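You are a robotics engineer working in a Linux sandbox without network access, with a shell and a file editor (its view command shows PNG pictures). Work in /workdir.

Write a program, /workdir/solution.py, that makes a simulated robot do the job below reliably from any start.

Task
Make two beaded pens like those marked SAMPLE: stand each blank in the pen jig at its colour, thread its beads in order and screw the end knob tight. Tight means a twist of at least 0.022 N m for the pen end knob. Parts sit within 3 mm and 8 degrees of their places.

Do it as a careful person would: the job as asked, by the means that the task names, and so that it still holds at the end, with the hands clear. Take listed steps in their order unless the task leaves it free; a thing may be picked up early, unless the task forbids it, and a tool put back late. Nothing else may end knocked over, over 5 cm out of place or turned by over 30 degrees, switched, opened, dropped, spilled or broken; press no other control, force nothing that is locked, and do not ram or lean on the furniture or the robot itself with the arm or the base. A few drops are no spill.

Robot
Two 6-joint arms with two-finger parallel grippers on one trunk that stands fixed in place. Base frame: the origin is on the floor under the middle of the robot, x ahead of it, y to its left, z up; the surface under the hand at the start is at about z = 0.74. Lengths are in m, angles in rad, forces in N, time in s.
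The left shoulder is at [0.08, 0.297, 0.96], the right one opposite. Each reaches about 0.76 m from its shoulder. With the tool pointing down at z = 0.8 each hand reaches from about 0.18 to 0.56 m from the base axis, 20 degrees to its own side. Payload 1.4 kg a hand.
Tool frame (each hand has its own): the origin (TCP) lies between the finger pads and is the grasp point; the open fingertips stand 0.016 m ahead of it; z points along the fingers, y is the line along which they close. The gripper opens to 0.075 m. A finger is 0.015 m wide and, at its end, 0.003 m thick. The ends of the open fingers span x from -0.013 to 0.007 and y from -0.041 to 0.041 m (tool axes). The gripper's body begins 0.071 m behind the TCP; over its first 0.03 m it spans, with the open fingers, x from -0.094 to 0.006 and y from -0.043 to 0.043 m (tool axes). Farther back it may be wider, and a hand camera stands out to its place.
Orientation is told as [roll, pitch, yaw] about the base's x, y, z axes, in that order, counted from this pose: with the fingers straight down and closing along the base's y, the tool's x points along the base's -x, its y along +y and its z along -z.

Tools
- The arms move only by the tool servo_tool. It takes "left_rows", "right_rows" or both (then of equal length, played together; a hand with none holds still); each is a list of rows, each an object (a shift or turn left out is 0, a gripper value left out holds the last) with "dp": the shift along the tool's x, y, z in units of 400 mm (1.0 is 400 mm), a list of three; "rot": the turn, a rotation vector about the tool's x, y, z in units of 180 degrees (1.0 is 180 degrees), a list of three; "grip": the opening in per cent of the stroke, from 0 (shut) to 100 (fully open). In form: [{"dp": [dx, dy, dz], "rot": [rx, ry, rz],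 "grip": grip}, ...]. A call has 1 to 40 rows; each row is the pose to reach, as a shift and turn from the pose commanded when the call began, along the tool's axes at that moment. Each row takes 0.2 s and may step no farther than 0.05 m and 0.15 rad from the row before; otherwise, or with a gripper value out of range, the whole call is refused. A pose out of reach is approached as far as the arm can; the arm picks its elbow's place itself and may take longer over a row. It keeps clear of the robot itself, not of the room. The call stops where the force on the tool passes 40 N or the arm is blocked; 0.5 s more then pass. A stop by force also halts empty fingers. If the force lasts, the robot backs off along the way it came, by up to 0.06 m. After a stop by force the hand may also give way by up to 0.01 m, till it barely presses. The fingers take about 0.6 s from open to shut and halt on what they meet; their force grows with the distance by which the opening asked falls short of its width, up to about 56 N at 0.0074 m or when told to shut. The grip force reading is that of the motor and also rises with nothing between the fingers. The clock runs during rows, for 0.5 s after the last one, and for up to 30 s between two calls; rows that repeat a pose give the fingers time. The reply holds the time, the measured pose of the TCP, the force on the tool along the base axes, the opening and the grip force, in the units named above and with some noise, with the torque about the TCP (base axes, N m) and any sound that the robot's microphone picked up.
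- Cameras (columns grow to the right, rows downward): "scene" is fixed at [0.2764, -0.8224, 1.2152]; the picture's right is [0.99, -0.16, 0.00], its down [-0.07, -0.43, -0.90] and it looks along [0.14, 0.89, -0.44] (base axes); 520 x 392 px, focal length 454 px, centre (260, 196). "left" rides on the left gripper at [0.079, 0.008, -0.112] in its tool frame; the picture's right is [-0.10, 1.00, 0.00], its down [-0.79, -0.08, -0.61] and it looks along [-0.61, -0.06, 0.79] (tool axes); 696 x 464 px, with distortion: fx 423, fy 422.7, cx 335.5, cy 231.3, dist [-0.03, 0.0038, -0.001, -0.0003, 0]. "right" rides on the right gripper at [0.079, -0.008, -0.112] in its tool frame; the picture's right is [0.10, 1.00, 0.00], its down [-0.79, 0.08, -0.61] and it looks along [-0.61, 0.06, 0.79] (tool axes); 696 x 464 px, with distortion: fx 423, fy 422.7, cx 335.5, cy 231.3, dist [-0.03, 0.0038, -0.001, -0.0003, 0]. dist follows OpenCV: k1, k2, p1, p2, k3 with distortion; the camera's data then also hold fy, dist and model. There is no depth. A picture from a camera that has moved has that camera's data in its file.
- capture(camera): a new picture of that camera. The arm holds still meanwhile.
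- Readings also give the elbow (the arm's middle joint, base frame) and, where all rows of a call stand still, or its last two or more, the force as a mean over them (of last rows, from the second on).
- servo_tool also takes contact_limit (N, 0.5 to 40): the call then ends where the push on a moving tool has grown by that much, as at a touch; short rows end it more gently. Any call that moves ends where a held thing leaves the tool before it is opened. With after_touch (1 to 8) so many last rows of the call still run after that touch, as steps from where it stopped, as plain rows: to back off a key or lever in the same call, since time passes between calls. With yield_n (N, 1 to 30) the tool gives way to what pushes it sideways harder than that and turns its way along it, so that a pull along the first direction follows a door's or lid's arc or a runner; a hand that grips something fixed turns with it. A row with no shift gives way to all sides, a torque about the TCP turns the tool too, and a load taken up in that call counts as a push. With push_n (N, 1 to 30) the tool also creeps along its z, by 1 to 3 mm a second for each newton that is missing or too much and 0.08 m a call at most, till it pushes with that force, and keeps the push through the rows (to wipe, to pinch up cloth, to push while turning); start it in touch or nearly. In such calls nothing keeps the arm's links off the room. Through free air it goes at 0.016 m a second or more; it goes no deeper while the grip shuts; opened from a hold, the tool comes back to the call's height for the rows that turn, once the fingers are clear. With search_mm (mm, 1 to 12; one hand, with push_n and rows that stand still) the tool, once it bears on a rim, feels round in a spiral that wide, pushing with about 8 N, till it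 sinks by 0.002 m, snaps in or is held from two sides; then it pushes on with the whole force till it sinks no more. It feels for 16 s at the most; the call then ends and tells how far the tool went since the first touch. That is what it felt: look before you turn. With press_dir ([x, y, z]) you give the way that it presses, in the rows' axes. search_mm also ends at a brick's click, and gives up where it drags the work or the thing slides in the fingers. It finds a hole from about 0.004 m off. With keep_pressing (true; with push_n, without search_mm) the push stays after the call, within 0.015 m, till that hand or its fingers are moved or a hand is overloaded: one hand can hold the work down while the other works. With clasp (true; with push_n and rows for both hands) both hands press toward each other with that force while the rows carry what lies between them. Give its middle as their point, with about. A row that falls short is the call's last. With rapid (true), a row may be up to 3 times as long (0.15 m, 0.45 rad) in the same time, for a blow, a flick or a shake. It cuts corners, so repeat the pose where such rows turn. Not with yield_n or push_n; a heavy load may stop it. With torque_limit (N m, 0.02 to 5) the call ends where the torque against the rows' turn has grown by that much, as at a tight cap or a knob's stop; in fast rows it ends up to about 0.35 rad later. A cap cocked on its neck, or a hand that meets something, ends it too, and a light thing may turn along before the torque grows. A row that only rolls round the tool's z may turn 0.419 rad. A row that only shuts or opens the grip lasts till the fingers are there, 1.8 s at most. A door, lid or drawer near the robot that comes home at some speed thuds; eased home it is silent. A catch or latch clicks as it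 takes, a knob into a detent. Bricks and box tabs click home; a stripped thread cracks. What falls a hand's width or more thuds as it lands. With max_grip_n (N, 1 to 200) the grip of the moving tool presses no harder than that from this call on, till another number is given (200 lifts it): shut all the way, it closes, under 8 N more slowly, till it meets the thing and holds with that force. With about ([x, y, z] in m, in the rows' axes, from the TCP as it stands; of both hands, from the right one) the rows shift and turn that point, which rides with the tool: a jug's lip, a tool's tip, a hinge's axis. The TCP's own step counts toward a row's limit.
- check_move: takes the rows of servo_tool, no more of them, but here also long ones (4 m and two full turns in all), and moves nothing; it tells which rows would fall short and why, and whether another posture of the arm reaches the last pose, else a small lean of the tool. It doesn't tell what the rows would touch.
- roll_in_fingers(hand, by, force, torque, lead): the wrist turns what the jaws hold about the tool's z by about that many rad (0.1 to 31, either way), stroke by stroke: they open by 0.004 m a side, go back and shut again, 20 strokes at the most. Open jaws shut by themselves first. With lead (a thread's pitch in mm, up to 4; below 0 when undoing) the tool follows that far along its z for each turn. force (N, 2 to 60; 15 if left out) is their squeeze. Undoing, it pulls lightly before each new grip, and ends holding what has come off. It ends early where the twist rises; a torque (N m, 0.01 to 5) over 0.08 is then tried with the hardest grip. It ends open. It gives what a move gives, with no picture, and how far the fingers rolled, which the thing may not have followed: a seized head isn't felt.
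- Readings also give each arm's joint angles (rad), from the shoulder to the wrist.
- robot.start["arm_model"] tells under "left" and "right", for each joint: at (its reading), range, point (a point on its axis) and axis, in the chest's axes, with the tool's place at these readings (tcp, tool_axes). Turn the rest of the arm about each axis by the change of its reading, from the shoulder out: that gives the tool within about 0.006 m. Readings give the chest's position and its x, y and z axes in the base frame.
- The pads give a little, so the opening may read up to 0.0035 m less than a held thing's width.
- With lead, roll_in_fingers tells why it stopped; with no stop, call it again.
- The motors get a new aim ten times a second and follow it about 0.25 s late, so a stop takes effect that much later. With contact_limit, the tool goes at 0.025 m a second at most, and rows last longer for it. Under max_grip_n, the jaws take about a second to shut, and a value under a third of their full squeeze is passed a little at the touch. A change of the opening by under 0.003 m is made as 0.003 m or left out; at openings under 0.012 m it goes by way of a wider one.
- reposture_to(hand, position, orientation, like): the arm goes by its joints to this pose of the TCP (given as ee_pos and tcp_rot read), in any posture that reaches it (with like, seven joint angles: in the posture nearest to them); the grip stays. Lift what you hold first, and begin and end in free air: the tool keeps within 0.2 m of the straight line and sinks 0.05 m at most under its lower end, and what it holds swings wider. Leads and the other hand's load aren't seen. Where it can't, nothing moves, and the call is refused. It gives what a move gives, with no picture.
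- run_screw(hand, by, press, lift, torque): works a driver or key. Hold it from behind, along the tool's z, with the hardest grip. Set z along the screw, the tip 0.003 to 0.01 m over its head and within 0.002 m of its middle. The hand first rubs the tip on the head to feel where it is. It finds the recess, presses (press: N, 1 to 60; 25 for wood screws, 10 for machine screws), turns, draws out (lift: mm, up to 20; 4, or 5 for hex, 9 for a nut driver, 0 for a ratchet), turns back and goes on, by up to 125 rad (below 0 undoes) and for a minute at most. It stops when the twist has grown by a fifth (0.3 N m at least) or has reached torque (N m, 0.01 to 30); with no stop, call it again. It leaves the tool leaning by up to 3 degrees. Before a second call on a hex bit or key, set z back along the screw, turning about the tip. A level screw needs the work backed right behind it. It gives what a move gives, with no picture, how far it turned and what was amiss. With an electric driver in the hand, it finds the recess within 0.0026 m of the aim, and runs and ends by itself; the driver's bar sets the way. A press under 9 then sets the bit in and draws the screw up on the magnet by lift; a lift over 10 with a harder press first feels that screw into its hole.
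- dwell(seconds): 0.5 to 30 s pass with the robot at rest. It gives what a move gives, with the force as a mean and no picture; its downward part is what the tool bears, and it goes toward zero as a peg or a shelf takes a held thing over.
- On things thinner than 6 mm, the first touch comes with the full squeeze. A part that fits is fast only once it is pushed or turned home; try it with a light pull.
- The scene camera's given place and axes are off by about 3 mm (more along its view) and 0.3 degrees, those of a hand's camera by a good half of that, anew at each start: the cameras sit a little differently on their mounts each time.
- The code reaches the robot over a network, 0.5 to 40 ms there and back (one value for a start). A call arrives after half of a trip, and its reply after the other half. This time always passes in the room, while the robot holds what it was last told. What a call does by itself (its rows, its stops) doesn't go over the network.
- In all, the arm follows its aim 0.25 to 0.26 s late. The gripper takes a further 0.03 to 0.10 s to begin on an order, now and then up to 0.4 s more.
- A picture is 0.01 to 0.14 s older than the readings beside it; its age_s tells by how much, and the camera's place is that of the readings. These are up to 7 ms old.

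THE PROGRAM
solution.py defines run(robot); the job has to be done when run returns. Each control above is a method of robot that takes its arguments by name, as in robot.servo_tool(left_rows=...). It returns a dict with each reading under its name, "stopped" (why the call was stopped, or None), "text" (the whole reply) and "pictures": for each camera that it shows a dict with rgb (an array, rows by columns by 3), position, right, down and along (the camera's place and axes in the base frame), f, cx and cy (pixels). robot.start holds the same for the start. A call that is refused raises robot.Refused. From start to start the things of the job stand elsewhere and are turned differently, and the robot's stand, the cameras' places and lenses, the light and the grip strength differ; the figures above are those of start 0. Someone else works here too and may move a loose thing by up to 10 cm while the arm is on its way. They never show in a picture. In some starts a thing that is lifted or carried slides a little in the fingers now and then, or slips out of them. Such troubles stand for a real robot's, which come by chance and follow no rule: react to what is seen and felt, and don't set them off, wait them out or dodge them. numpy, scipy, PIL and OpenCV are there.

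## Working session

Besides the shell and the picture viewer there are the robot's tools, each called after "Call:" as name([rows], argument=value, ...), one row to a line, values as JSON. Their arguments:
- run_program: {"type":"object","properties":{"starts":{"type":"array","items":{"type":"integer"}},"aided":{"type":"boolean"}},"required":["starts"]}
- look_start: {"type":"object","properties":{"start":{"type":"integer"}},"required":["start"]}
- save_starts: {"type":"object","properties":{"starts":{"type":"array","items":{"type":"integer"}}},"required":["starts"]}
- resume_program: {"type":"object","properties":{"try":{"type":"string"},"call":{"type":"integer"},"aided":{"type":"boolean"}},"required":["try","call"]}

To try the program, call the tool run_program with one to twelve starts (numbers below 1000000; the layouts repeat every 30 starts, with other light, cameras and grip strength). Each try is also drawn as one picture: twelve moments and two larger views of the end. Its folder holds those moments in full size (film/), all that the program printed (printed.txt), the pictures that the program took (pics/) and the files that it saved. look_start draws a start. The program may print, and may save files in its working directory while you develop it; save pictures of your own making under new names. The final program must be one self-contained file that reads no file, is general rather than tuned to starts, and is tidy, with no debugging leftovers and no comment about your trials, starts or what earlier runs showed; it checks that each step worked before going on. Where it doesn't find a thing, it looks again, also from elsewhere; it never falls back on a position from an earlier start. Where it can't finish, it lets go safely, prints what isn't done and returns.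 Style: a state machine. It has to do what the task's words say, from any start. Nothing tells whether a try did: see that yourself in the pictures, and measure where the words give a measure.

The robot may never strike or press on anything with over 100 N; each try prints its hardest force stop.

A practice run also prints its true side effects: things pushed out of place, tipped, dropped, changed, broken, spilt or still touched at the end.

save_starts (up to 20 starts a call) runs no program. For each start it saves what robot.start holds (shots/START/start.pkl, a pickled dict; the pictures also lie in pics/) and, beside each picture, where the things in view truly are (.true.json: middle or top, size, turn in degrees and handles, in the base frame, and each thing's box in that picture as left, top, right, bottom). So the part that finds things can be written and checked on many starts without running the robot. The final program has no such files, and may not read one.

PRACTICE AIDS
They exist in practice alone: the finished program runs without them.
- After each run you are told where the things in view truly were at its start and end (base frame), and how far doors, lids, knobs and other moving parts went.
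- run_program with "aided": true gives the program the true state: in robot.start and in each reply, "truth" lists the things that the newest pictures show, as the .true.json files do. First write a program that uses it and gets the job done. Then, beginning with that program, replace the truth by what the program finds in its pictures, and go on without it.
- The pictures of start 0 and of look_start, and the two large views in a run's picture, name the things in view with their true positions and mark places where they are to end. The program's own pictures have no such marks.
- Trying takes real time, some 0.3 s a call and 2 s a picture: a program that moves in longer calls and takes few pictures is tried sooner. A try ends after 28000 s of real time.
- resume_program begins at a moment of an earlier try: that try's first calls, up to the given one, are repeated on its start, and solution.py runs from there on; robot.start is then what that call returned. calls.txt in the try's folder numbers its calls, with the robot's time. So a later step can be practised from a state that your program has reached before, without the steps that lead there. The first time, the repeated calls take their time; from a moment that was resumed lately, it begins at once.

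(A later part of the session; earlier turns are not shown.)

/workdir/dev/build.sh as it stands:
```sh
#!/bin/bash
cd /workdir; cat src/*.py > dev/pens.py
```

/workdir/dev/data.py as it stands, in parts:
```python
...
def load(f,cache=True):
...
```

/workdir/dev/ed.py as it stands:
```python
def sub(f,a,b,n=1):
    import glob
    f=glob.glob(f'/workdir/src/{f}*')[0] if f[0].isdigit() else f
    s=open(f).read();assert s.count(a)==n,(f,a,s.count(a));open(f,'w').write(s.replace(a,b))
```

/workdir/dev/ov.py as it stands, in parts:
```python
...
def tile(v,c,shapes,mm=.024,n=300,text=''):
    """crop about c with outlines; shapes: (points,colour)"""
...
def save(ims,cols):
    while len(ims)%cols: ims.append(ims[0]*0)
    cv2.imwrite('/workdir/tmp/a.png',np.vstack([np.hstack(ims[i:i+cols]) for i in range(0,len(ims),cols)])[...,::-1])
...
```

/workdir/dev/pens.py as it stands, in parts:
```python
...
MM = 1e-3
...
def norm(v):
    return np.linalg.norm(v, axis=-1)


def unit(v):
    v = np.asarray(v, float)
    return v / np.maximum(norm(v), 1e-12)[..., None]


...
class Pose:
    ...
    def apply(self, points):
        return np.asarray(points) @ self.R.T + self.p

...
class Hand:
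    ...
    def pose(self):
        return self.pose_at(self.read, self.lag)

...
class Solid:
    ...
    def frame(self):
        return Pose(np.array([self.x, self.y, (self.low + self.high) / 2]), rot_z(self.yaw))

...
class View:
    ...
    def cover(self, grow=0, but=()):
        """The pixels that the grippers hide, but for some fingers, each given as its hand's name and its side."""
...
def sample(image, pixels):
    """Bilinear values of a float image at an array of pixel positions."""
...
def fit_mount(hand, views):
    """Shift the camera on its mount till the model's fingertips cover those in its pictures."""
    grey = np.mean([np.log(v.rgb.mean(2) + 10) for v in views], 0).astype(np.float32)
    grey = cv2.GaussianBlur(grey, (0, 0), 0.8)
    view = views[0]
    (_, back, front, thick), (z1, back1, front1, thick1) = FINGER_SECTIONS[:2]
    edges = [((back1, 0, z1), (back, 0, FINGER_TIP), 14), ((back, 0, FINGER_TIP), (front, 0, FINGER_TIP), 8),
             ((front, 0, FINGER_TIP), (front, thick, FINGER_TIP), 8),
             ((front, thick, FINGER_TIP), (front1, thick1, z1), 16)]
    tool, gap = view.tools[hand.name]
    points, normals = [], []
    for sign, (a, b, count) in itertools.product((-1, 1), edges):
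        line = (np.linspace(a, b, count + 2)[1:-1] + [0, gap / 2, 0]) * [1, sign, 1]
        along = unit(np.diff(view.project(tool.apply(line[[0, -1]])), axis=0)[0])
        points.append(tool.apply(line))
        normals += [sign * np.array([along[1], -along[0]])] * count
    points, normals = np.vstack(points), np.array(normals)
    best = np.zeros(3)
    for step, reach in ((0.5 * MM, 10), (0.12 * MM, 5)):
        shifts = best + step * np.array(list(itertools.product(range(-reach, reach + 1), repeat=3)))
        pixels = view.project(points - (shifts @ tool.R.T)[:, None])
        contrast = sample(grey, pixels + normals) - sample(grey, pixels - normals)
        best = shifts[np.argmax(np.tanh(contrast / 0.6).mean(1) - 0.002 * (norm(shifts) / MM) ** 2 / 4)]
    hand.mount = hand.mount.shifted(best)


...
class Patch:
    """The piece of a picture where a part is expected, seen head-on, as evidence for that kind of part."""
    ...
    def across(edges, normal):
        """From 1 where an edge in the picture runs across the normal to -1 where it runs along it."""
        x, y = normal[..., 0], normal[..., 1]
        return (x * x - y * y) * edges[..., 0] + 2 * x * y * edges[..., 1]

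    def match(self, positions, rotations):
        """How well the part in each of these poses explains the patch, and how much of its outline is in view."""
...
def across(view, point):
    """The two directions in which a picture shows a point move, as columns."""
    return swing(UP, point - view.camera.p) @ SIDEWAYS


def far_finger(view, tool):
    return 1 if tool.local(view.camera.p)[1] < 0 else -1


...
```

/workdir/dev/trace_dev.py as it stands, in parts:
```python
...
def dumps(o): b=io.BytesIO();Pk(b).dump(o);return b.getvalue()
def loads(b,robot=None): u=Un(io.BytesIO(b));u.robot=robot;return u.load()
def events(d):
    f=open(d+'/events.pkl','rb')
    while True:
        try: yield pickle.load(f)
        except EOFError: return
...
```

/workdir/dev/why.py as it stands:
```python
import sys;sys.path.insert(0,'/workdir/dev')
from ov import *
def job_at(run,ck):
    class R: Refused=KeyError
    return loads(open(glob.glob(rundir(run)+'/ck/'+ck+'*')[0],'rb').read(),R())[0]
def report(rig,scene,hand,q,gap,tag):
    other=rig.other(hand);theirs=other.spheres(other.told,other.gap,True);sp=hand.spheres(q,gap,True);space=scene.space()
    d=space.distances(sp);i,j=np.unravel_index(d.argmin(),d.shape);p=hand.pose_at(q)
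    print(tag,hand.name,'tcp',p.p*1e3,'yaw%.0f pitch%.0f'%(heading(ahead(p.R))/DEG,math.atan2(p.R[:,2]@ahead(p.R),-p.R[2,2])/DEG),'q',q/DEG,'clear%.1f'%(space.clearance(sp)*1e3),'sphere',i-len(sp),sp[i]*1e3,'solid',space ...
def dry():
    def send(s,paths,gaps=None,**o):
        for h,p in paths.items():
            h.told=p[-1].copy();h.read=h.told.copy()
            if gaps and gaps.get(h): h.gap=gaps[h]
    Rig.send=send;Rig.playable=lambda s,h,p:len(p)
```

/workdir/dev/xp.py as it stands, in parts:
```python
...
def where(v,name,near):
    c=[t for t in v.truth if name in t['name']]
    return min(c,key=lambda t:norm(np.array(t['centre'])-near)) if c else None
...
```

```bash
cd /workdir && sh dev/lg.sh 039_start78 850 960 200; cat dev/ov.py; cat dev/lg.sh
```

```text
   850 settle n1 miss[ 2.7 -1.5  5.3]
   851 follow_loose d[-1.9  3.4  0.1] e[-3.1  2.  -1. ] T0
   854 settle n3 miss[ 0.6 -0.4 -0.5]
   855 follow_loose d[-1.7 -0.4 -4.4] e[-4.8  1.6 -5.4] T0
   862 settle n3 miss[ 0.2 -0.4 -0.3]
   862 settle n7 miss[ 0.2 -0.4  3.7] RAISED
   863 follow_loose d[-1.1 -1.  -2.8] e[-5.8  0.5 -8.2] T0
   869 settle n2 miss[-0.5 -0.1  2.1]
   869 settle n6 miss[-0.5 -0.1  8.4] RAISED
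   870 follow_loose d[-2.2 -1.9  0.8] e[-8.  -1.3 -7.4] T0
   872 grip 13.2 F14.6 z747.6
   874 follow_held n1 q0.73 seen0.81 loc[ 9.1  0.2 11.5] tilt1.1 e[-8.1 -1.  -6.5] T1
== 874 start_knob ('teal', 5) t1150 real1251
   880 settle n1 miss[ 1.1 -0.8 -2.6]
   882 follow_held n2 q0.69 seen0.88 loc[10.5  1.2 12.3] tilt0.3 e[ 0.7 -5.7 -7.5] T1
   882 find_tip q0.03 d[ 6.8  2.1 -3. ] at[ 503.5 -122.4  907. ] foot[-6.9 -3.3 11.8]
   887 follow_held n2 q0.67 seen0.90 loc[10.5  1.2 12.4] tilt0.3 e[ 0.7 -5.7 -7.5] T1
   887 find_tip q0.01 d[ 6.8  2.5 -3.3] at[ 503.5 -121.9  906.7] foot[-6.9 -3.7 12.1]
   892 follow_held n2 q0.66 seen0.90 loc[10.5  1.1 12.4] tilt0.3 e[ 0.7 -5.6 -7.5] T1
   892 find_tip q1.20 d[-6.3 -4.3 -4.7] at[ 490.4 -128.8  905.3] foot[ 6.2  3.2 13.4]
   898 settle n6 miss[-0.1  0.4 -0.3]
   900 follow_held n2 q0.74 seen0.85 loc[10.1 -0.2 12.3] tilt0.2 e[ 1.6 -6.3 -7.3] T1
   900 find_tip q0.26 d[-1.8 -1.5 -5.4] at[ 488.6 -130.3  900. ] foot[ 3.   2.1 11. ]
   906 settle n6 miss[-0.3 -0.5  0.1]
   908 follow_held n2 q0.61 seen0.86 loc[10.2 -0.1 12.5] tilt0.2 e[ 2.1 -6.9 -6.9] T1
   908 find_tip q0.09 d[-1.2 -1.2  1.1] at[ 487.4 -131.6  901.1] foot[0.7 0.9 4.3]
   912 settle n4 miss[-0.5  0.3  0.9]
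   914 follow_held n2 q0.52 seen0.86 loc[ 9.7  0.5 12.4] tilt0.1 e[ 1.3 -6.1 -6.4] T1
   914 find_tip q-0.01 d[-0.3  0.1  0.3] at[ 487.1 -131.5  901.4] foot[-0.8  0.6  6.4]
   917 follow_held n2 q0.54 seen0.86 loc[10.2  2.3 12.6] tilt0.0 e[-0.3 -6.  -7. ] T1
   917 find_tip q0.06 d[ 0.3 -0.7  0. ] at[ 487.4 -132.2  901.4] foot[-2.8  1.2 -5.1]
   919 settle n1 miss[-0.2  0.9 -0.3]
   921 follow_held n2 q0.60 seen0.85 loc[ 9.9 -0.2 12.8] tilt0.0 e[ 2.3 -5.7 -7.1] T1
   921 find_tip q0.27 d[ 0.5 -1.9 -7.7] at[ 487.7 -133.4  902.3] foot[ 1.7  2.9 11.8]
   926 follow_held n2 q0.60 seen0.85 loc[ 9.5 -0.3 12.7] tilt0.0 e[ 2.5 -5.4 -6.9] T1
   926 find_tip q1.06 d[ 0.6  1.4 -6.6] at[ 487.8 -130.   903.4] foot[ 1.8 -0.2 11. ]
   932 settle n6 miss[-0.   0.1  1. ]
   934 follow_held n2 q0.62 seen0.90 loc[ 9.5  1.  12.7] tilt0.1 e[ 1.4 -5.9 -6.5] T1
   934 find_tip q0.89 d[-0.3 -0.2 -0.9] at[ 487.5 -130.3  902.5] foot[-1.1  0.5  7.4]
   938 settle n4 miss[-0.3  0.5  0.6]
   940 follow_held n2 q0.62 seen0.90 loc[ 9.6  1.2 12.8] tilt0.1 e[ 1.  -4.8 -6.8] T2
   940 find_tip q1.05 d[0.  0.6 0.2] at[ 487.5 -129.6  902.7] foot[-0.5 -0.   5.8]
   943 follow_held n2 q0.61 seen0.88 loc[ 9.9  1.2 13.1] tilt0.1 e[ 0.6 -5.8 -7.2] T2
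   943 find_tip q0.09 d[-0.5 -0.9  0. ] at[ 487.  -130.6  902.7] foot[ 0.6  1.  -4.7]
   947 find_marks green ball q0.02 seen0.77 d[-1.5  2.1 -0.2] at[ 486.  -127.5  885.6] foot[ 0.9 -3.3  8.8]
   951 find_marks green ball q0.02 seen0.82 d[ 1.1 -0.5  2. ] at[ 485.9 -128.4  891.6] foot[-0.2 -2.8 11. ]
   SOUND 953 heard: thud
== 954 tighten ('teal', 6) t1233 real1345
   959 find_marks teal blank q1.10 seen1.00 d[-0.2 -1.2  0. ] at[ 496.5 -125.7  795. ]
import sys,glob;sys.path.insert(0,'/workdir/dev')
from trace_dev import *
def rundir(s): return sorted(glob.glob(f'/workdir/runs/{s}*'))[0]
def tile(v,c,shapes,mm=.024,n=300,text=''):
    """crop about c with outlines; shapes: (points,colour)"""
    p=v.project(np.array(c));s=v.scale(np.array(c))*mm
    g=np.stack(np.meshgrid(np.linspace(1,-1,n),np.linspace(1,-1,n)),-1)*s+p
    im=cv2.remap(v.balanced(),g.astype(np.float32),None,cv2.INTER_CUBIC);im=np.uint8(np.clip(255*(np.maximum(im,0)/230)**.75,0,255)).copy()
    for pts,col in shapes:
        q=(1-(v.project(pts)-p)/s)/2*(n-1)
        if len(pts)==1: cv2.drawMarker(im,tuple(np.int32(np.round(q[0])).tolist()),col,cv2.MARKER_CROSS,7)
        else: cv2.polylines(im,[np.int32(np.round(cv2.convexHull(np.float32(q))*16))],True,col,1,cv2.LINE_AA,4)
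    cv2.putText(im,f'{getattr(v,"call","")} {text}',(3,13),0,.42,(255,255,0),1);return im
def fingers(v,name):
    t,g=v.tools[name];return [(t.apply(finger_corners(g,s,0,2)),(0,160,255)) for s in(-1,1)]
def save(ims,cols):
    while len(ims)%cols: ims.append(ims[0]*0)
    cv2.imwrite('/workdir/tmp/a.png',np.vstack([np.hstack(ims[i:i+cols]) for i in range(0,len(ims),cols)])[...,::-1])
def tiles(run,lo,hi,names):
    ims=[]
    for c,st,name,b,r in events(rundir(run)):
        if not lo<=c<=hi or name not in names: continue
        a,k=loads(b);r=loads(r)
        if name=='follow_held':
            part,hand,vs=a[:3]
            for v in vs: ims.append(tile(v,r.pose.p,fingers(v,hand.name)+[(r.pose.apply(part.kind.points),(0,255,0))]+[(r.pose.apply([[0,0,e*part.kind.height/2]]),(0,255,0)) for e in(-1,1)],.05 if part.kind.blank else .024,text=f'held q{r.quality:.2f}'))
        if name=='find_marks':
            for v in a[2]: ims.append(tile(v,r.pose.p,[(r.pose.apply(m.points),(0,255,0)) for m in a[0]],text=f'marks q{r.quality:.2f}'))
        if name=='find_tip':
            for v in a[2]: ims.append(tile(v,r[0],[(m.points+r[0],(0,255,0)) for m in a[0]]+[(a[3],(255,0,255))],text=f'tip q{r[1]:.2f}'))
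        if name=='follow_loose' and r:
            v=a[1][-1];ims.append(tile(v,r.p,fingers(v,v.name)+[(r.apply(a[0].kind.points),(0,255,0))],text='loose'))
        if name=='locate':
            for v in a[3]: ims.append(tile(v,a[2],[(r.pose.apply(r.kind.points),(0,255,0))]+[(r.pose.apply([[0,0,e*r.kind.height/2]]),(255,0,255)) for e in r.kind.bores] if r else [],text=f'{a[1].name} '+(f'q{r.quality:.2f}' if r else '-')))
    return ims
if __name__=='__main__':
    ims=[]
    for spec in sys.argv[3:]:
        run,rng=spec.split(':');lo,hi=(rng.split('-')*2)[:2];ims+=tiles(run,int(lo),int(hi),sys.argv[2].split(','))
    save(ims,int(sys.argv[1]))
#!/bin/bash
# lg.sh run from to : log lines between two call numbers
awk -v a=$2 -v b=$3 '{n=($1=="=="||$1=="STOP"||$1=="SOUND")?$2:$1; if(n+0>0)c=n+0; if(c>=a&&c<=b)print}' /workdir/runs/$1/log.txt | grep -v "register True" | cut -c1-${4:-140}
```

```bash
cd /workdir && sh dev/lg.sh 039_start78 815 850 200; rm -f tmp/a.png; python dev/ov.py 6 locate,follow_loose,follow_held 039_start78:825-900
```

```text
   815 grip 11.1 F24.0 z803.6
   823 find_marks pink ball q0.46 seen0.71 d[0.4 1.2 0.5] at[495.2 -53.9 915.3]
   825 find_marks pink ball q0.40 seen0.12 d[ 2.7  0.9 -0. ] at[497.5 -54.2 914.8]
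== 837 inspect ('teal', 5) t1101 real1219
   844 locate cream ball None
   844 locate white barrel None
   844 locate end knob q1.25 at[543.8 120.6 747. ] tilt0 e[-1.2 -1.4 -1. ] T0
== 844 pick ('teal', 5) t1110 real1226
   grasp right 40/45 g14 z1>85/45
   849 follow_loose d[-2.2  1.5  1. ] e[-3.4  0.  -0.1] T0
   850 settle n1 miss[ 2.7 -1.5  5.3]
```

View /workdir/tmp/a.png

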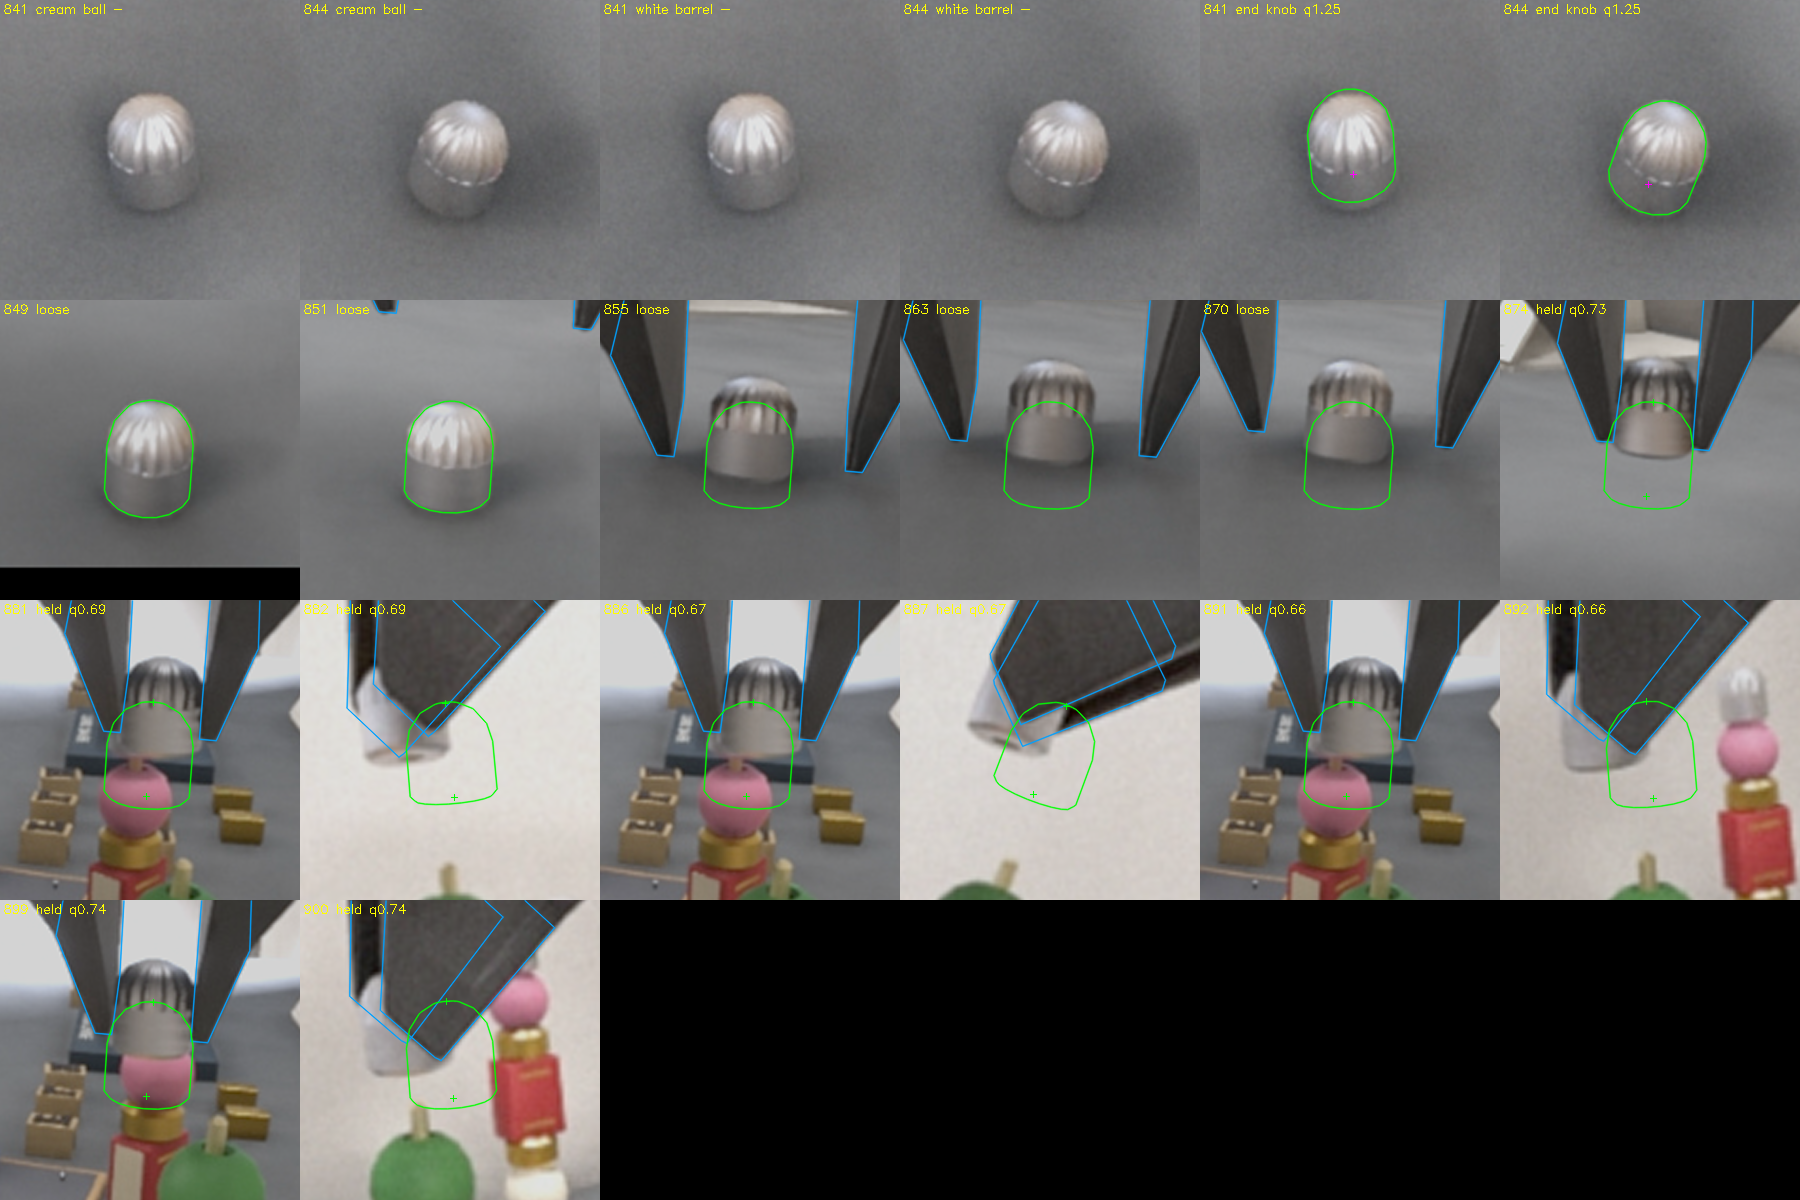

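```bash
cd /workdir && sh dev/lg.sh 039_start76 735 800 200; rm -f tmp/a.png; python dev/ov.py 6 follow_loose,follow_held 039_start76:745-812
```

```text
   739 shows_part teal 4 True
== 739 inspect ('pink', 5) t913 real977
   747 locate cream ball q0.74 at[394.6 142.  755.3] tilt66 e[-103.4  147.   -86.7] T0
   747 locate white barrel None
   747 locate end knob q1.35 at[395.1 141.8 757. ] tilt0 e[ 0.1 -0.2  1. ] T0
== 747 pick ('pink', 5) t925 real985
   grasp right 50/40 g14 z1>90/40
   752 follow_loose d[ 1.4 -1.1 -0.5] e[ 1.5 -1.3  0.5] T0
   753 settle n1 miss[ 1.6 -1.1  3.7]
   754 follow_loose d[ 1.6 -0.8 -0.9] e[ 1.6 -1.   0.1] T0
   758 settle n4 miss[ 1.  -0.6  0.7]
   759 follow_loose d[-3.4 -3.1 -5. ] e[-1.8 -4.1 -5. ] T0
   766 settle n3 miss[ 1.  -0.7  0.3]
   766 settle n7 miss[ 1.  -0.7  4.4] RAISED
   767 follow_loose d[-1.2 -1.6  0.9] e[-3.  -5.8 -4.1] T0
   771 settle n4 miss[1.1 0.  2.9]
   772 follow_loose d[-0.9 -1.5  0.5] e[-3.9 -7.2 -3.6] T0
   774 grip 13.3 F16.9 z755.9
   776 follow_held n1 q0.55 seen0.74 loc[ 8.3 -0.7  8.4] tilt2.3 e[-4.1 -7.  -1.8] T2
== 776 start_knob ('pink', 5) t962 real1016
   783 settle n2 miss[-0.3 -1.1 -3.6]
   785 follow_held n2 q0.73 seen0.76 loc[ 9.1 -0.1  9.1] tilt0.2 e[ 2.2 -8.2 -4.8] T1
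   785 find_tip q1.61 d[ 7.2 -8.5 -5.4] at[506.3 -14.3 904.6] foot[-8.1  7.3 13.8]
   791 settle n6 miss[ 0.3 -0.3  1.1]
   793 follow_held n2 q0.59 seen0.82 loc[9.5 1.  9.5] tilt0.2 e[ 1.6 -8.7 -6.5] T0
   793 find_tip q1.59 d[-3.4 -4.1 -0.8] at[502.8 -18.3 903.8] foot[2.7 3.8 6.8]
   799 settle n6 miss[ 0.5 -0.5  0.8]
```

View /workdir/tmp/a.png

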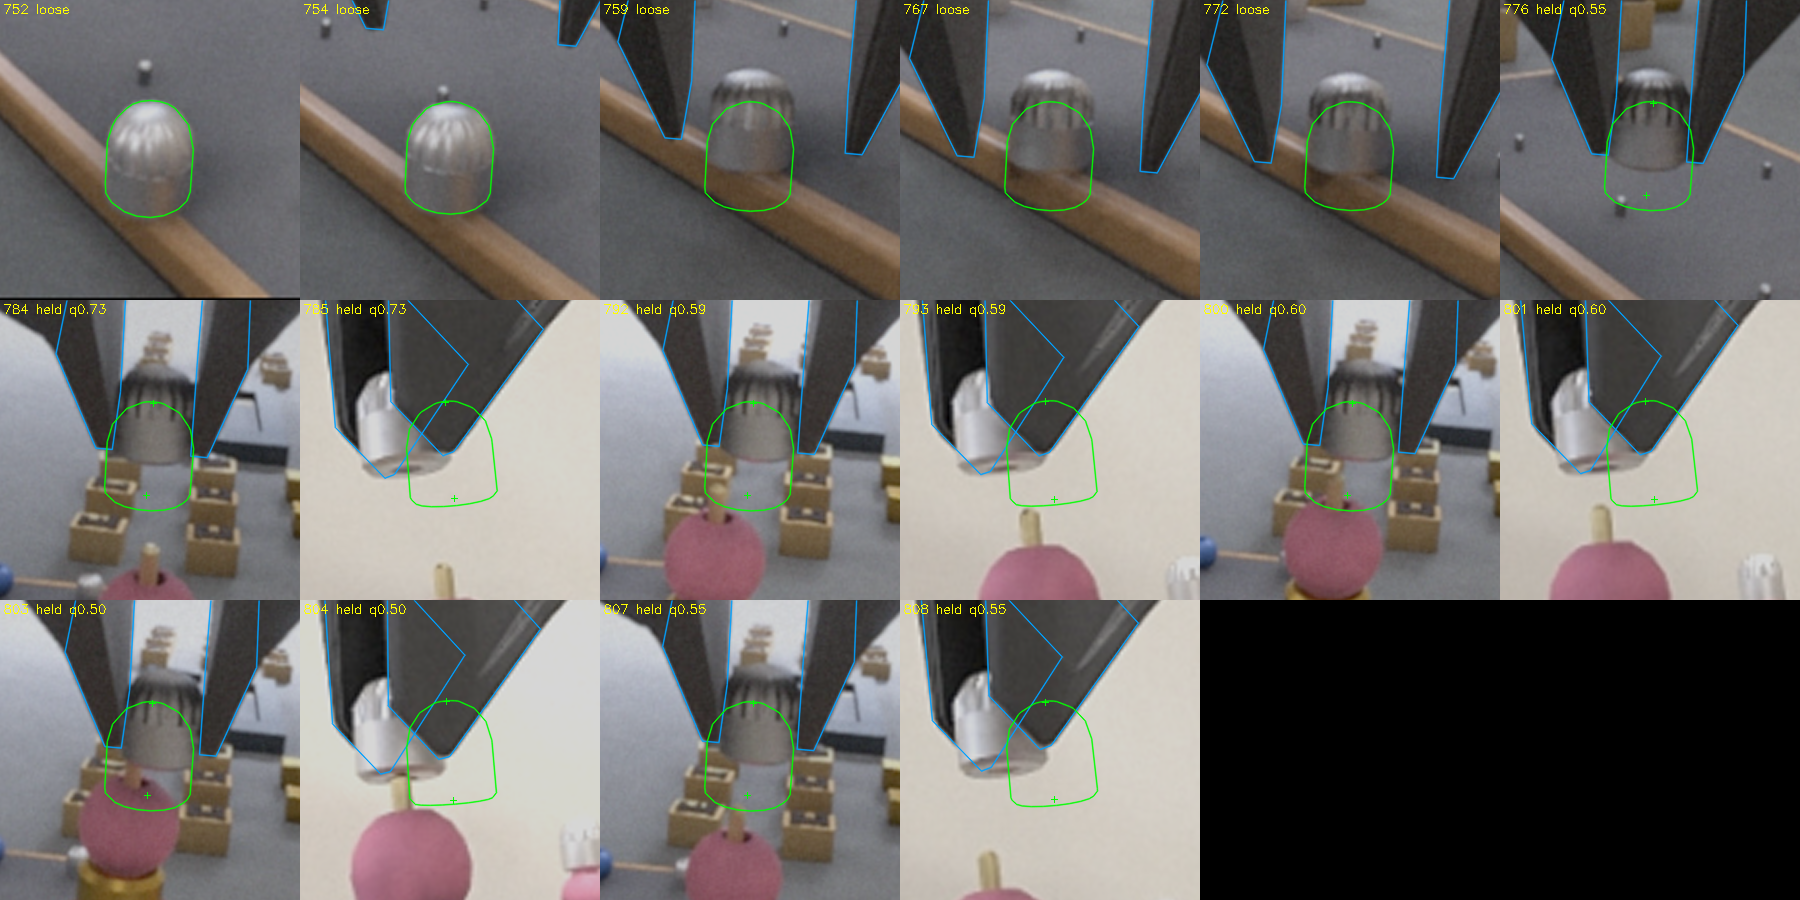

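```bash
cd /workdir && cat dev/trace_dev.py | head -120; cat tmp/t4.py; du -sh runs; df -h . | tail -1
```

```text
"""dev only: logging, recording and checkpoints around pens.py"""
import weakref,sys,pickle,io,os,time,traceback,functools,importlib.util,shutil
sys.path.insert(0,'/workdir/dev')
import pens as P
from pens import *
np.set_printoptions(precision=1,suppress=True,linewidth=220)
SING={'k:'+k.name:k for k in BEADS+[KNOB,HOLDER,BOARD]+list(BLANKS.values())+list(RINGS.values())};SING['ball']=BALL
BYID={id(v):k for k,v in SING.items()}
RGB={}
class Pk(pickle.Pickler):
    def persistent_id(s,o):
        if id(o) in BYID: return BYID[id(o)]
        if id(o) in RGB: return ('rgb',RGB[id(o)][0])
        if isinstance(o,Proxy): return 'robot'
@functools.lru_cache(400)
def rgb_of(path): return np.ascontiguousarray(cv2.imread(path)[...,::-1])
class Un(pickle.Unpickler):
    robot=None
    def persistent_load(s,k):
        if k=='robot': return s.robot
        if isinstance(k,tuple):
            a=rgb_of(k[1]);RGB[id(a)]=(k[1],a);return a
        return SING[k]
def dumps(o): b=io.BytesIO();Pk(b).dump(o);return b.getvalue()
def loads(b,robot=None): u=Un(io.BytesIO(b));u.robot=robot;return u.load()
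def events(d):
    f=open(d+'/events.pkl','rb')
    while True:
        try: yield pickle.load(f)
        except EOFError: return
class Proxy:
    def __init__(s,r): s.r=r;s.calls=0;s.start=r.start;s.Refused=r.Refused;s.truth=[];s.time=0
    def __getattr__(s,n):
        def f(**k):
            s.calls+=1;r=getattr(s.r,n)(**k);s.time=r.get('time',s.time)
            if n=='capture': s.truth=r.get('truth') or []
            if r.get('stopped'): print('   STOP',s.calls,r['stopped'][:110])
            for l in r.get('text','').split('\n'):
                if 'sound' in l or 'heard' in l: print('   SOUND',s.calls,l)
                elif l.strip() and not l.startswith(('left_','right_','time','chest')) and n!='capture' and 'allow a turn' not in l and 'every row' not in l and 'stops so far' not in l and 'commanded pose is now' not in l: print('   TEXT',s.calls,l[:400])
            s.keys=list(r)
            return r
        return f
def near(views,kind,p):
    key='knob' if kind is KNOB else kind.name.split()[0]+' pen' if 'blank' in kind.name else kind.name
    c=[t for v in views for t in getattr(v,'truth',[]) if key in t['name']]
    if not c: return '-'
    t=min(c[::-1],key=lambda t:norm(np.array(t['centre'])-p));c=np.array(t['centre'])-.033*UP*('blank' in kind.name)
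    return f"e{(p-c)*1e3} T{t['tilt']}"
def tilt(R): return angle_between(R[:,2],UP)/DEG
def main(robot,resume=None,until=None,start=None,quick=False):
    rb=Proxy(robot);os.makedirs('v',exist_ok=True);os.makedirs('ck',exist_ok=True);ev=open('events.pkl','wb');shutil.copy('/workdir/dev/pens.py','pens_used.py')
    out=sys.stdout;sys.stdout=open('log.txt','w',buffering=1)
    look=Rig.look
    def mylook(self,name):
        v=look(self,name);v.truth=rb.truth;v.call=rb.calls;p=os.path.abspath(f'v/{rb.calls}.jpg')
        cv2.imwrite(p,v.rgb[...,::-1],[cv2.IMWRITE_JPEG_QUALITY,97,cv2.IMWRITE_JPEG_SAMPLING_FACTOR,cv2.IMWRITE_JPEG_SAMPLING_FACTOR_444]);RGB[id(v.rgb)]=(p,None);weakref.finalize(v.rgb,RGB.pop,id(v.rgb),None);return v
    Rig.look=mylook
    mv=open('moves.txt','w');send=Rig.send
    def mysend(s,paths,gaps=None,**o):
        cut=quick and 'torque_limit' in o
        if cut: paths={h:p[:max(1,int(len(p)*.6))] for h,p in paths.items()}
        r=send(s,paths,gaps,**o) or cut and 'torque' or None
        for h in paths: print(rb.calls,h.name[0],len(paths[h]),'t%.1f'%rb.time,'grip',h.pose.apply(GRIP)*1e3,'lag',(h.pose.apply(GRIP)-h.aim.apply(GRIP))*1e3,'dq',np.round((h.read-h.told)/DEG,2).tolist(),'gap%.1f'%(h.gap*1e3),'F',s.reply[h.name+'_contact_force'],o or '',file=mv,flush=True)
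        return r
    Rig.send=mysend
    def rec(owner,name,show):
        f=getattr(owner,name)
        def g(*a,**k):
            b=dumps((a,k));r=None
            try: r=f(*a,**k);return r
            finally:
                pickle.dump((rb.calls,job.state.value,name,b,dumps(r)),ev);ev.flush()
                try: t=show(r,*a,**k) if r is not None else 'None'
                except Exception as e: t=repr(e)
                if t: print(f'   {rb.calls} {name}',t)
        setattr(owner,name,g)
    rec(P,'register',lambda r,v,h,o:f'{r}')
    rec(P,'follow_held',lambda r,p,h,vs,*a:f'n{len(vs)} q{r.quality:.2f} seen{r.seen:.2f} loc{p.pose.p*1e3} tilt{tilt(r.pose.R):.1f} {near(vs,p.kind,r.pose.p)}')
    rec(P,'follow_loose',lambda r,p,vs,*a:f'd{(r.p-p.pose.p)*1e3} {near(vs,p.kind,r.p)}')
    rec(P,'find_marks',lambda r,m,p,vs,*a,**k:f'{m[0].name} q{r.quality:.2f} seen{r.seen:.2f} d{(r.pose.p-p)*1e3} at{r.pose.p*1e3}'+(f' foot{(job.foot-r.pose.p)*1e3}' if job.held else ''))
    rec(P,'find_tip',lambda r,m,p,vs,*a:f'q{r[1]:.2f} d{(r[0]-p)*1e3} at{r[0]*1e3} foot{(job.foot-r[0])*1e3}')
    rec(Scene,'shows_part',lambda r,s,n,i,vs:f'{n} {i} {r}')
    rec(Scene,'read_sample',lambda r,s,n,vs:' '.join(k.name for k in r))
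    rec(Scene,'find_loose',None)
    loc=Scene.locate
    rec(Scene,'locate_blank',lambda r,s,g,vs:f'q{r.quality:.2f} {near(vs,r.kind,r.pose.p)}')
    def myloc(s,k,p,vs):
        if len(vs)>5: return loc(s,k,p,vs)
        b=dumps(((s,k,p,vs),{}));r=loc(s,k,p,vs);pickle.dump((rb.calls,job.state.value,'locate',b,dumps(r)),ev)
        print(f'   {rb.calls} locate',k.name,r and f'q{r.quality:.2f} at{r.pose.p*1e3} tilt{tilt(r.pose.R):.0f} {near(vs,k,r.pose.p)}');return r
    Scene.locate=myloc
    gr=Planner.grasp
    def mygr(s,p,n,direct_only=False):
        g=gr(s,p,n,direct_only)
        if not direct_only:
            def yp(R): return f'{heading(ahead(R))/DEG:.0f}/{math.atan2(R[:,2]@ahead(R),-R[2,2])/DEG:.0f}'
            print('   grasp',g and f'{g.hand.name} {yp(g.pose.R)} g{(g.gap-g.width)*1e3:.0f} z{g.pose.apply(GRIP)[2]*1e3:.0f}>'+('RELAY' if g.delivery is None else yp(g.delivery)))
        return g
    Planner.grasp=mygr
    st=Rig.settle
    def myst(s,h,g,*a,**k):
        c=rb.calls;r=st(s,h,g,*a,**k);print(f'   {rb.calls} settle n{rb.calls-c} miss{(h.pose.p-g.p)*1e3}'+' RAISED'*(r is not g));return r
    Rig.settle=myst
    gp=Rig.grip
    def mygp(s,h,gap,**k):
        gp(s,h,gap,**k)
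        if gap==0 and (job.state.value!='tighten' or k.get('max_grip_n')==22): print(f'   {rb.calls} grip {h.gap*1e3:.1f} F{s.reply[h.name+"_grip_force"]} z{h.pose.apply(GRIP)[2]*1e3:.1f}')
    Rig.grip=mygp
    if resume:
        job,rb.calls=loads(open(resume,'rb').read(),rb);job.rig.note(robot.start)
    if resume:
        for k,v in dict(errands=[],retried=False).items(): job.__dict__.setdefault(k,v)
        for h in job.rig.hands: h.__dict__.setdefault('adrift',False)
    else: job=Job(rb)
    if start: start(job)
    t0=time.time();log=[]
    while job.state is not State.DONE:
        open(f'ck/{rb.calls}_{job.state.value}.pkl','wb').write(dumps((job,rb.calls)))
        if until and until(job): break
import sys;sys.path.insert(0,'/workdir/dev')
from ov import *
ims=[];rows=[]
for d in sorted(glob.glob('/workdir/runs/03[58]_start*')):
    for c,st,name,b,r in events(d):
        if name=='follow_held':
            a=loads(b)[0];part,hand,vs=a[:3]
            if len(vs)<2 or not part.kind.blank: continue
            p0=part.pose.p.copy();e0=vs[1].camera.p.copy()
            f=follow_held(part,hand,vs,False);pose=hand.pose@part.pose
            rows.append((d[-2:],c,(part.pose.p-p0)*1e3,(vs[1].camera.p-e0)*1e3,tilt(pose.R),near(vs,part.kind,pose.p)))
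            if norm(part.pose.p-p0)>.003 or norm(vs[1].camera.p-e0)>.003:
                print(*rows[-1]);ims.append(tile(vs[1],pose.p,fingers(vs[1],hand.name)+[(pose.apply(part.kind.points),(0,255,0))],.05,text=d[-2:]))
print(len(rows));save(ims[:18],6)
5.9G	runs
/dev/vda        252G  7.6G   74G  10% /
```

```bash
cd /workdir && cat > dev/knobset.py <<'EOF'
"""collect close knob views: tmp/knobs.pkl = [(tag, bytes(view,pose))]"""
import sys;sys.path.insert(0,'/workdir/dev')
from ov import *
out=[]
for d in sorted(glob.glob('/workdir/runs/0[23]*_start*')):
    if not os.path.exists(d+'/events.pkl'): continue
    tag=os.path.basename(d).replace('_start','/')
    try:
        for c,st,name,b,r in events(d):
            if name not in('follow_loose','follow_held') or b'k:end knob' not in b: continue
            a=loads(b)[0];r=loads(r)
            if a[0].kind is not KNOB or r is None: continue
            if name=='follow_loose': out.append((tag,c,'loose',dumps((a[1][-1],r))))
            else:
                out.append((tag,c,'own',dumps((a[2][0],r.pose))))
                if len(a[2])>1: out.append((tag,c,'side',dumps((a[2][1],r.pose,a[1].name))))
    except Exception as e: print(tag,repr(e))
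pickle.dump(out,open('/workdir/tmp/knobs.pkl','wb'))
print(collections.Counter((t,k) for t,c,k,b in out))
EOF
python dev/knobset.py
```

```text
Counter({('038/67', 'own'): 66, ('038/67', 'side'): 64, ('039/76', 'own'): 38, ('039/76', 'side'): 36, ('039/78', 'own'): 17, ('039/78', 'side'): 15, ('039/78', 'loose'): 14, ('039/76', 'loose'): 12, ('035/31', 'own'): 11, ('035/35', 'loose'): 11, ('035/35', 'own'): 11, ('039/65', 'own'): 11, ('035/33', 'own'): 10, ('039/62', 'own'): 10, ('039/70', 'own'): 10, ('025/3', 'own'): 9, ('035/31', 'side'): 9, ('038/60', 'own'): 9, ('039/61', 'own'): 9, ('039/63', 'own'): 9, ('039/65', 'loose'): 9, ('025/3', 'side'): 8, ('028/9', 'own'): 8, ('035/33', 'side'): 8, ('035/35', 'side'): 8, ('038/60', 'loose'): 8, ('039/61', 'loose'): 8, ('039/62', 'side'): 8, ('039/65', 'side'): 8, ('039/70', 'side'): 8, ('035/33', 'loose'): 7, ('038/60', 'side'): 7, ('039/61', 'side'): 7, ('039/63', 'side'): 7, ('028/9', 'loose'): 6, ('028/9', 'side'): 6, ('035/31', 'loose'): 6, ('038/67', 'loose'): 6, ('039/62', 'loose'): 6, ('039/63', 'loose'): 6, ('039/70', 'loose'): 6, ('025/3', 'loose'): 5})
```

```bash
cd /workdir && cat > dev/tknob.py <<'EOF'
import sys;sys.path.insert(0,'/workdir/dev')
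from ov import *
kinds=sys.argv[1].split(',');per=int(sys.argv[2]);colour={'any':ANY_COLOUR,'white':WHITE,'contrast':Contrast}[sys.argv[3]]
data=pickle.load(open('/workdir/tmp/knobs.pkl','rb'))
groups=collections.defaultdict(list)
for t,c,k,b in data:
    if k in kinds: groups[t,k].append((c,b))
ims=[];M=[]
for (t,k),items in groups.items():
    for i in sorted(set(np.linspace(0,len(items)-1,per).astype(int))) if per<50 else range(len(items)):
        c,b=items[i];x=loads(b);v,pose=x[:2]
        hidden=v.cover(1,but=[(x[2],far_finger(v,v.tools[x[2]][0]))]) if k=='side' else v.cover(1)
        p=Patch(v,pose,dataclasses.replace(KNOB,colour=colour),hidden,0.016)
        g=np.array([(u,w,0) for u in np.arange(-10,10.1,.5) for w in np.arange(-10,10.1,.5)])*MM
        P_=pose.p+g@p.frame.R.T
        s,seen=p.match(P_,np.tile(pose.R,(len(g),1,1)))
        i0=s.argmax();far=norm(g-g[i0])>2.5*MM;i1=np.where(far,s,-9).argmax()
        M.append((s[i0]-s[i1],tile(v,pose.p,[(Pose(P_[i1],pose.R).apply(KNOB.points),(255,0,0)),(Pose(P_[i0],pose.R).apply(KNOB.points),(0,255,0))],.02,180,text=f'{t[4:]} {s[i0]:.2f} {s[i0]-s[i1]:.2f}')))
print(len(M),'margins',np.round(np.percentile([m for m,_ in M],(0,5,25,50,75))*100))
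if per>=50: M.sort(key=lambda m:m[0]);M=M[:60]
save([i for _,i in M],10)
EOF
rm -f tmp/a.png; python dev/tknob.py loose,own 99 any
```

```text
338 margins [ 0.  1.  6. 12. 18.]
```

View /workdir/tmp/a.png

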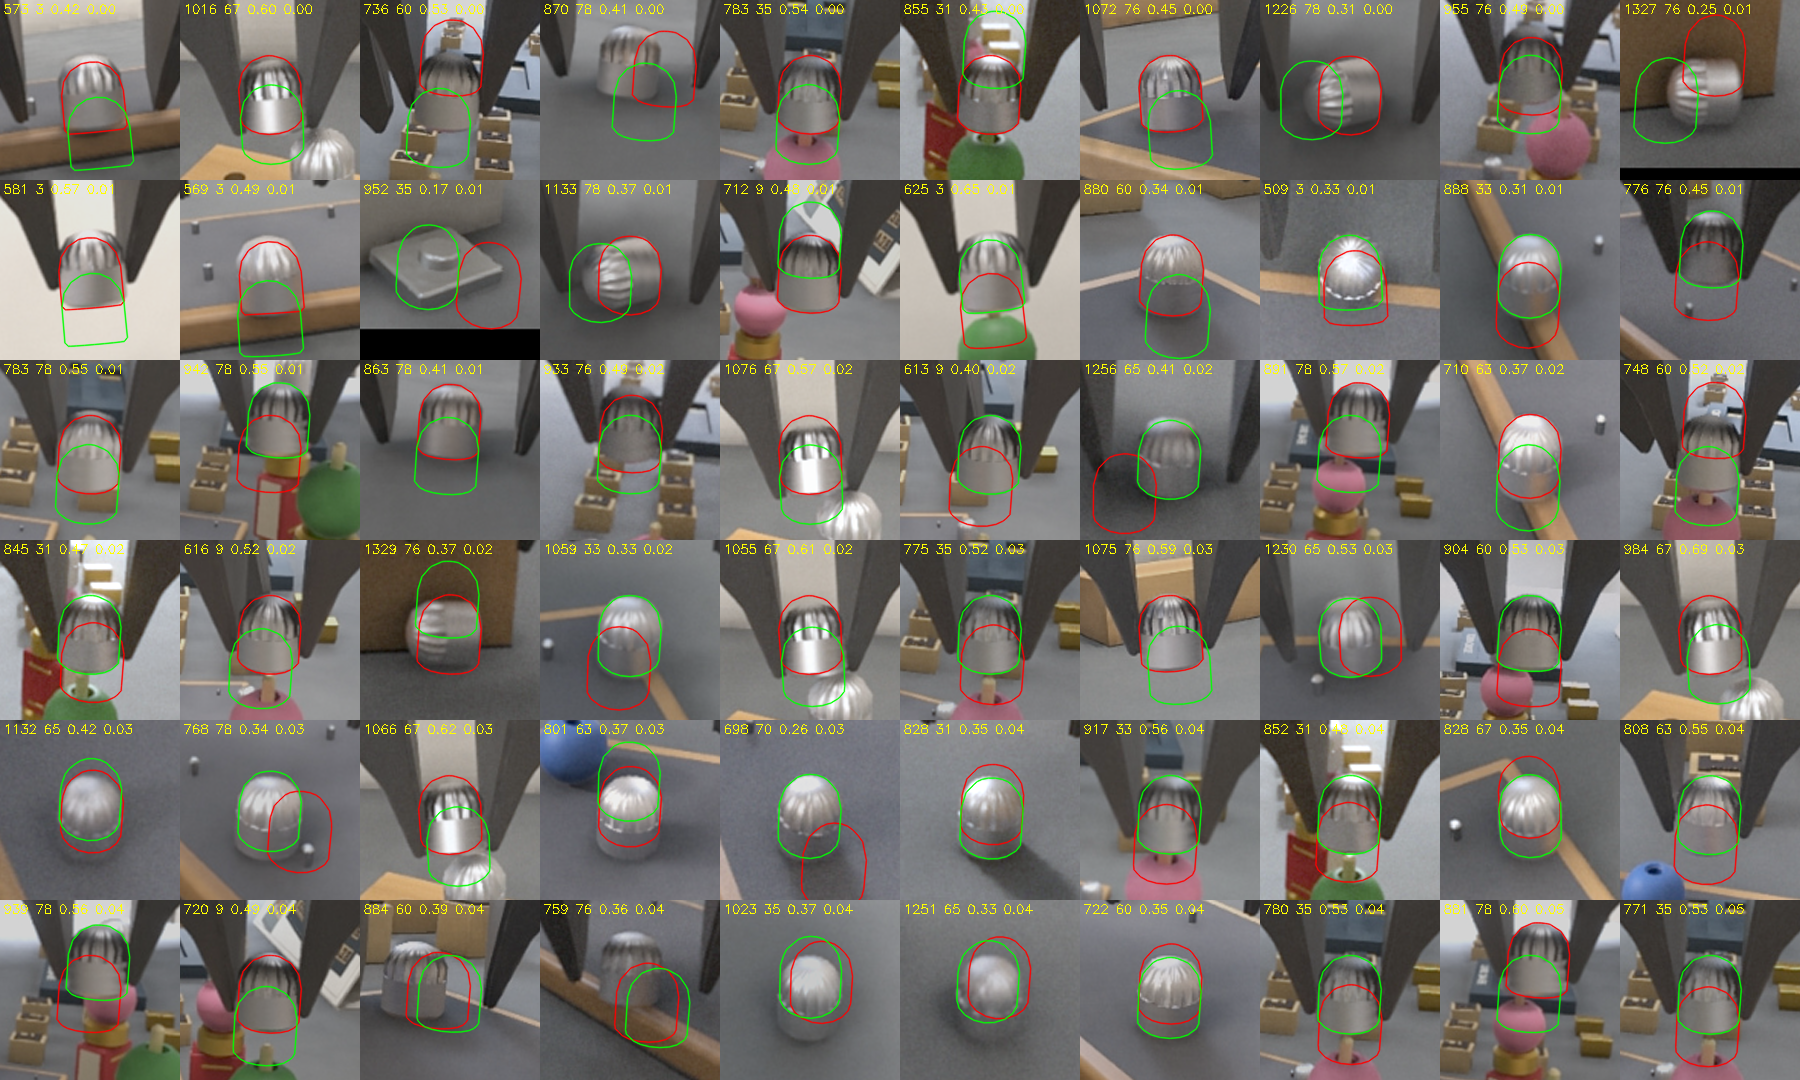

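```bash
cd /workdir && cp -r src src_bak_039 && cat dev/ed.py && python - <<'EOF'
import sys;sys.path.insert(0,'dev')
from ed import sub
sub('50','''            ring, pole = self.RAYS[::2] @ axes[:, :, :2].transpose(0, 2, 1), bore[:, None]
            for latitude, weight in ((-0.07, 0.5), (0.3, -0.4), (0.55, -0.4), (0.85, -0.4)):     # the dome's edge, then its ribs
                outward = math.cos(latitude) * ring + math.sin(latitude) * pole
                dome = centres[:, None] + 0.7 * MM * pole + 6.9 * MM * outward
                facing = np.maximum(-(outward * unit(dome)).sum(2) - 0.25, 0)
                meridian = unit((pole - math.sin(latitude) * outward)[..., :2])
                grain = self.across(sample(self.grain, self.pixels(dome)), meridian)
                score += weight * (grain * facing).sum(1) / (facing.sum(1) + 1)
''','''            score += self.ribs(centres, axes)
''')
sub('50','''    def match(self, positions, rotations):''','''    def ribs(self, centres, axes):
        """How well the picture shows a ribbed dome, its rim and a smooth skirt."""
        ring, pole = self.RAYS @ axes[:, :, :2].transpose(0, 2, 1), axes[:, None, :, 2]

        def around(latitude, drop):
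            outward = math.cos(latitude) * ring + math.sin(latitude) * pole
            points = centres[:, None] + (0.7 - drop) * MM * pole + 6.9 * MM * outward
            facing = np.maximum(-(outward * unit(points)).sum(2) - 0.25, 0)
            return self.pixels(points), facing / (facing.sum(1, keepdims=True) + 2)

        pixels, weights = around(0, 0.5)
        score = 0.4 * (self.across(sample(self.grain, pixels), unit(pole[..., :2])) * weights).sum(1)
        for latitude, drop, sign in ((0.15, 0, 0.5), (0.4, 0, 0.5), (0.7, 0, 0.5), (0, 2.5, -0.6), (0, 5.5, -0.6)):
            pixels, weights = around(latitude, drop)
            clear, light = np.moveaxis(sample(self.area, pixels)[..., 1:], 2, 0)
            rough = np.tanh((2 * light - np.roll(light, 1, 1) - np.roll(light, -1, 1)) ** 2 / 0.06 ** 2)
            score += sign * ((rough - 0.15) * clear * weights).sum(1)
        return score

    def match(self, positions, rotations):''')
EOF
sh dev/build.sh; rm -f tmp/a.png; python dev/tknob.py loose,own 99 any
```

```text
def sub(f,a,b,n=1):
    import glob
    f=glob.glob(f'/workdir/src/{f}*')[0] if f[0].isdigit() else f
    s=open(f).read();assert s.count(a)==n,(f,a,s.count(a));open(f,'w').write(s.replace(a,b))
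338 margins [ 1. 10. 26. 36. 44.]
```

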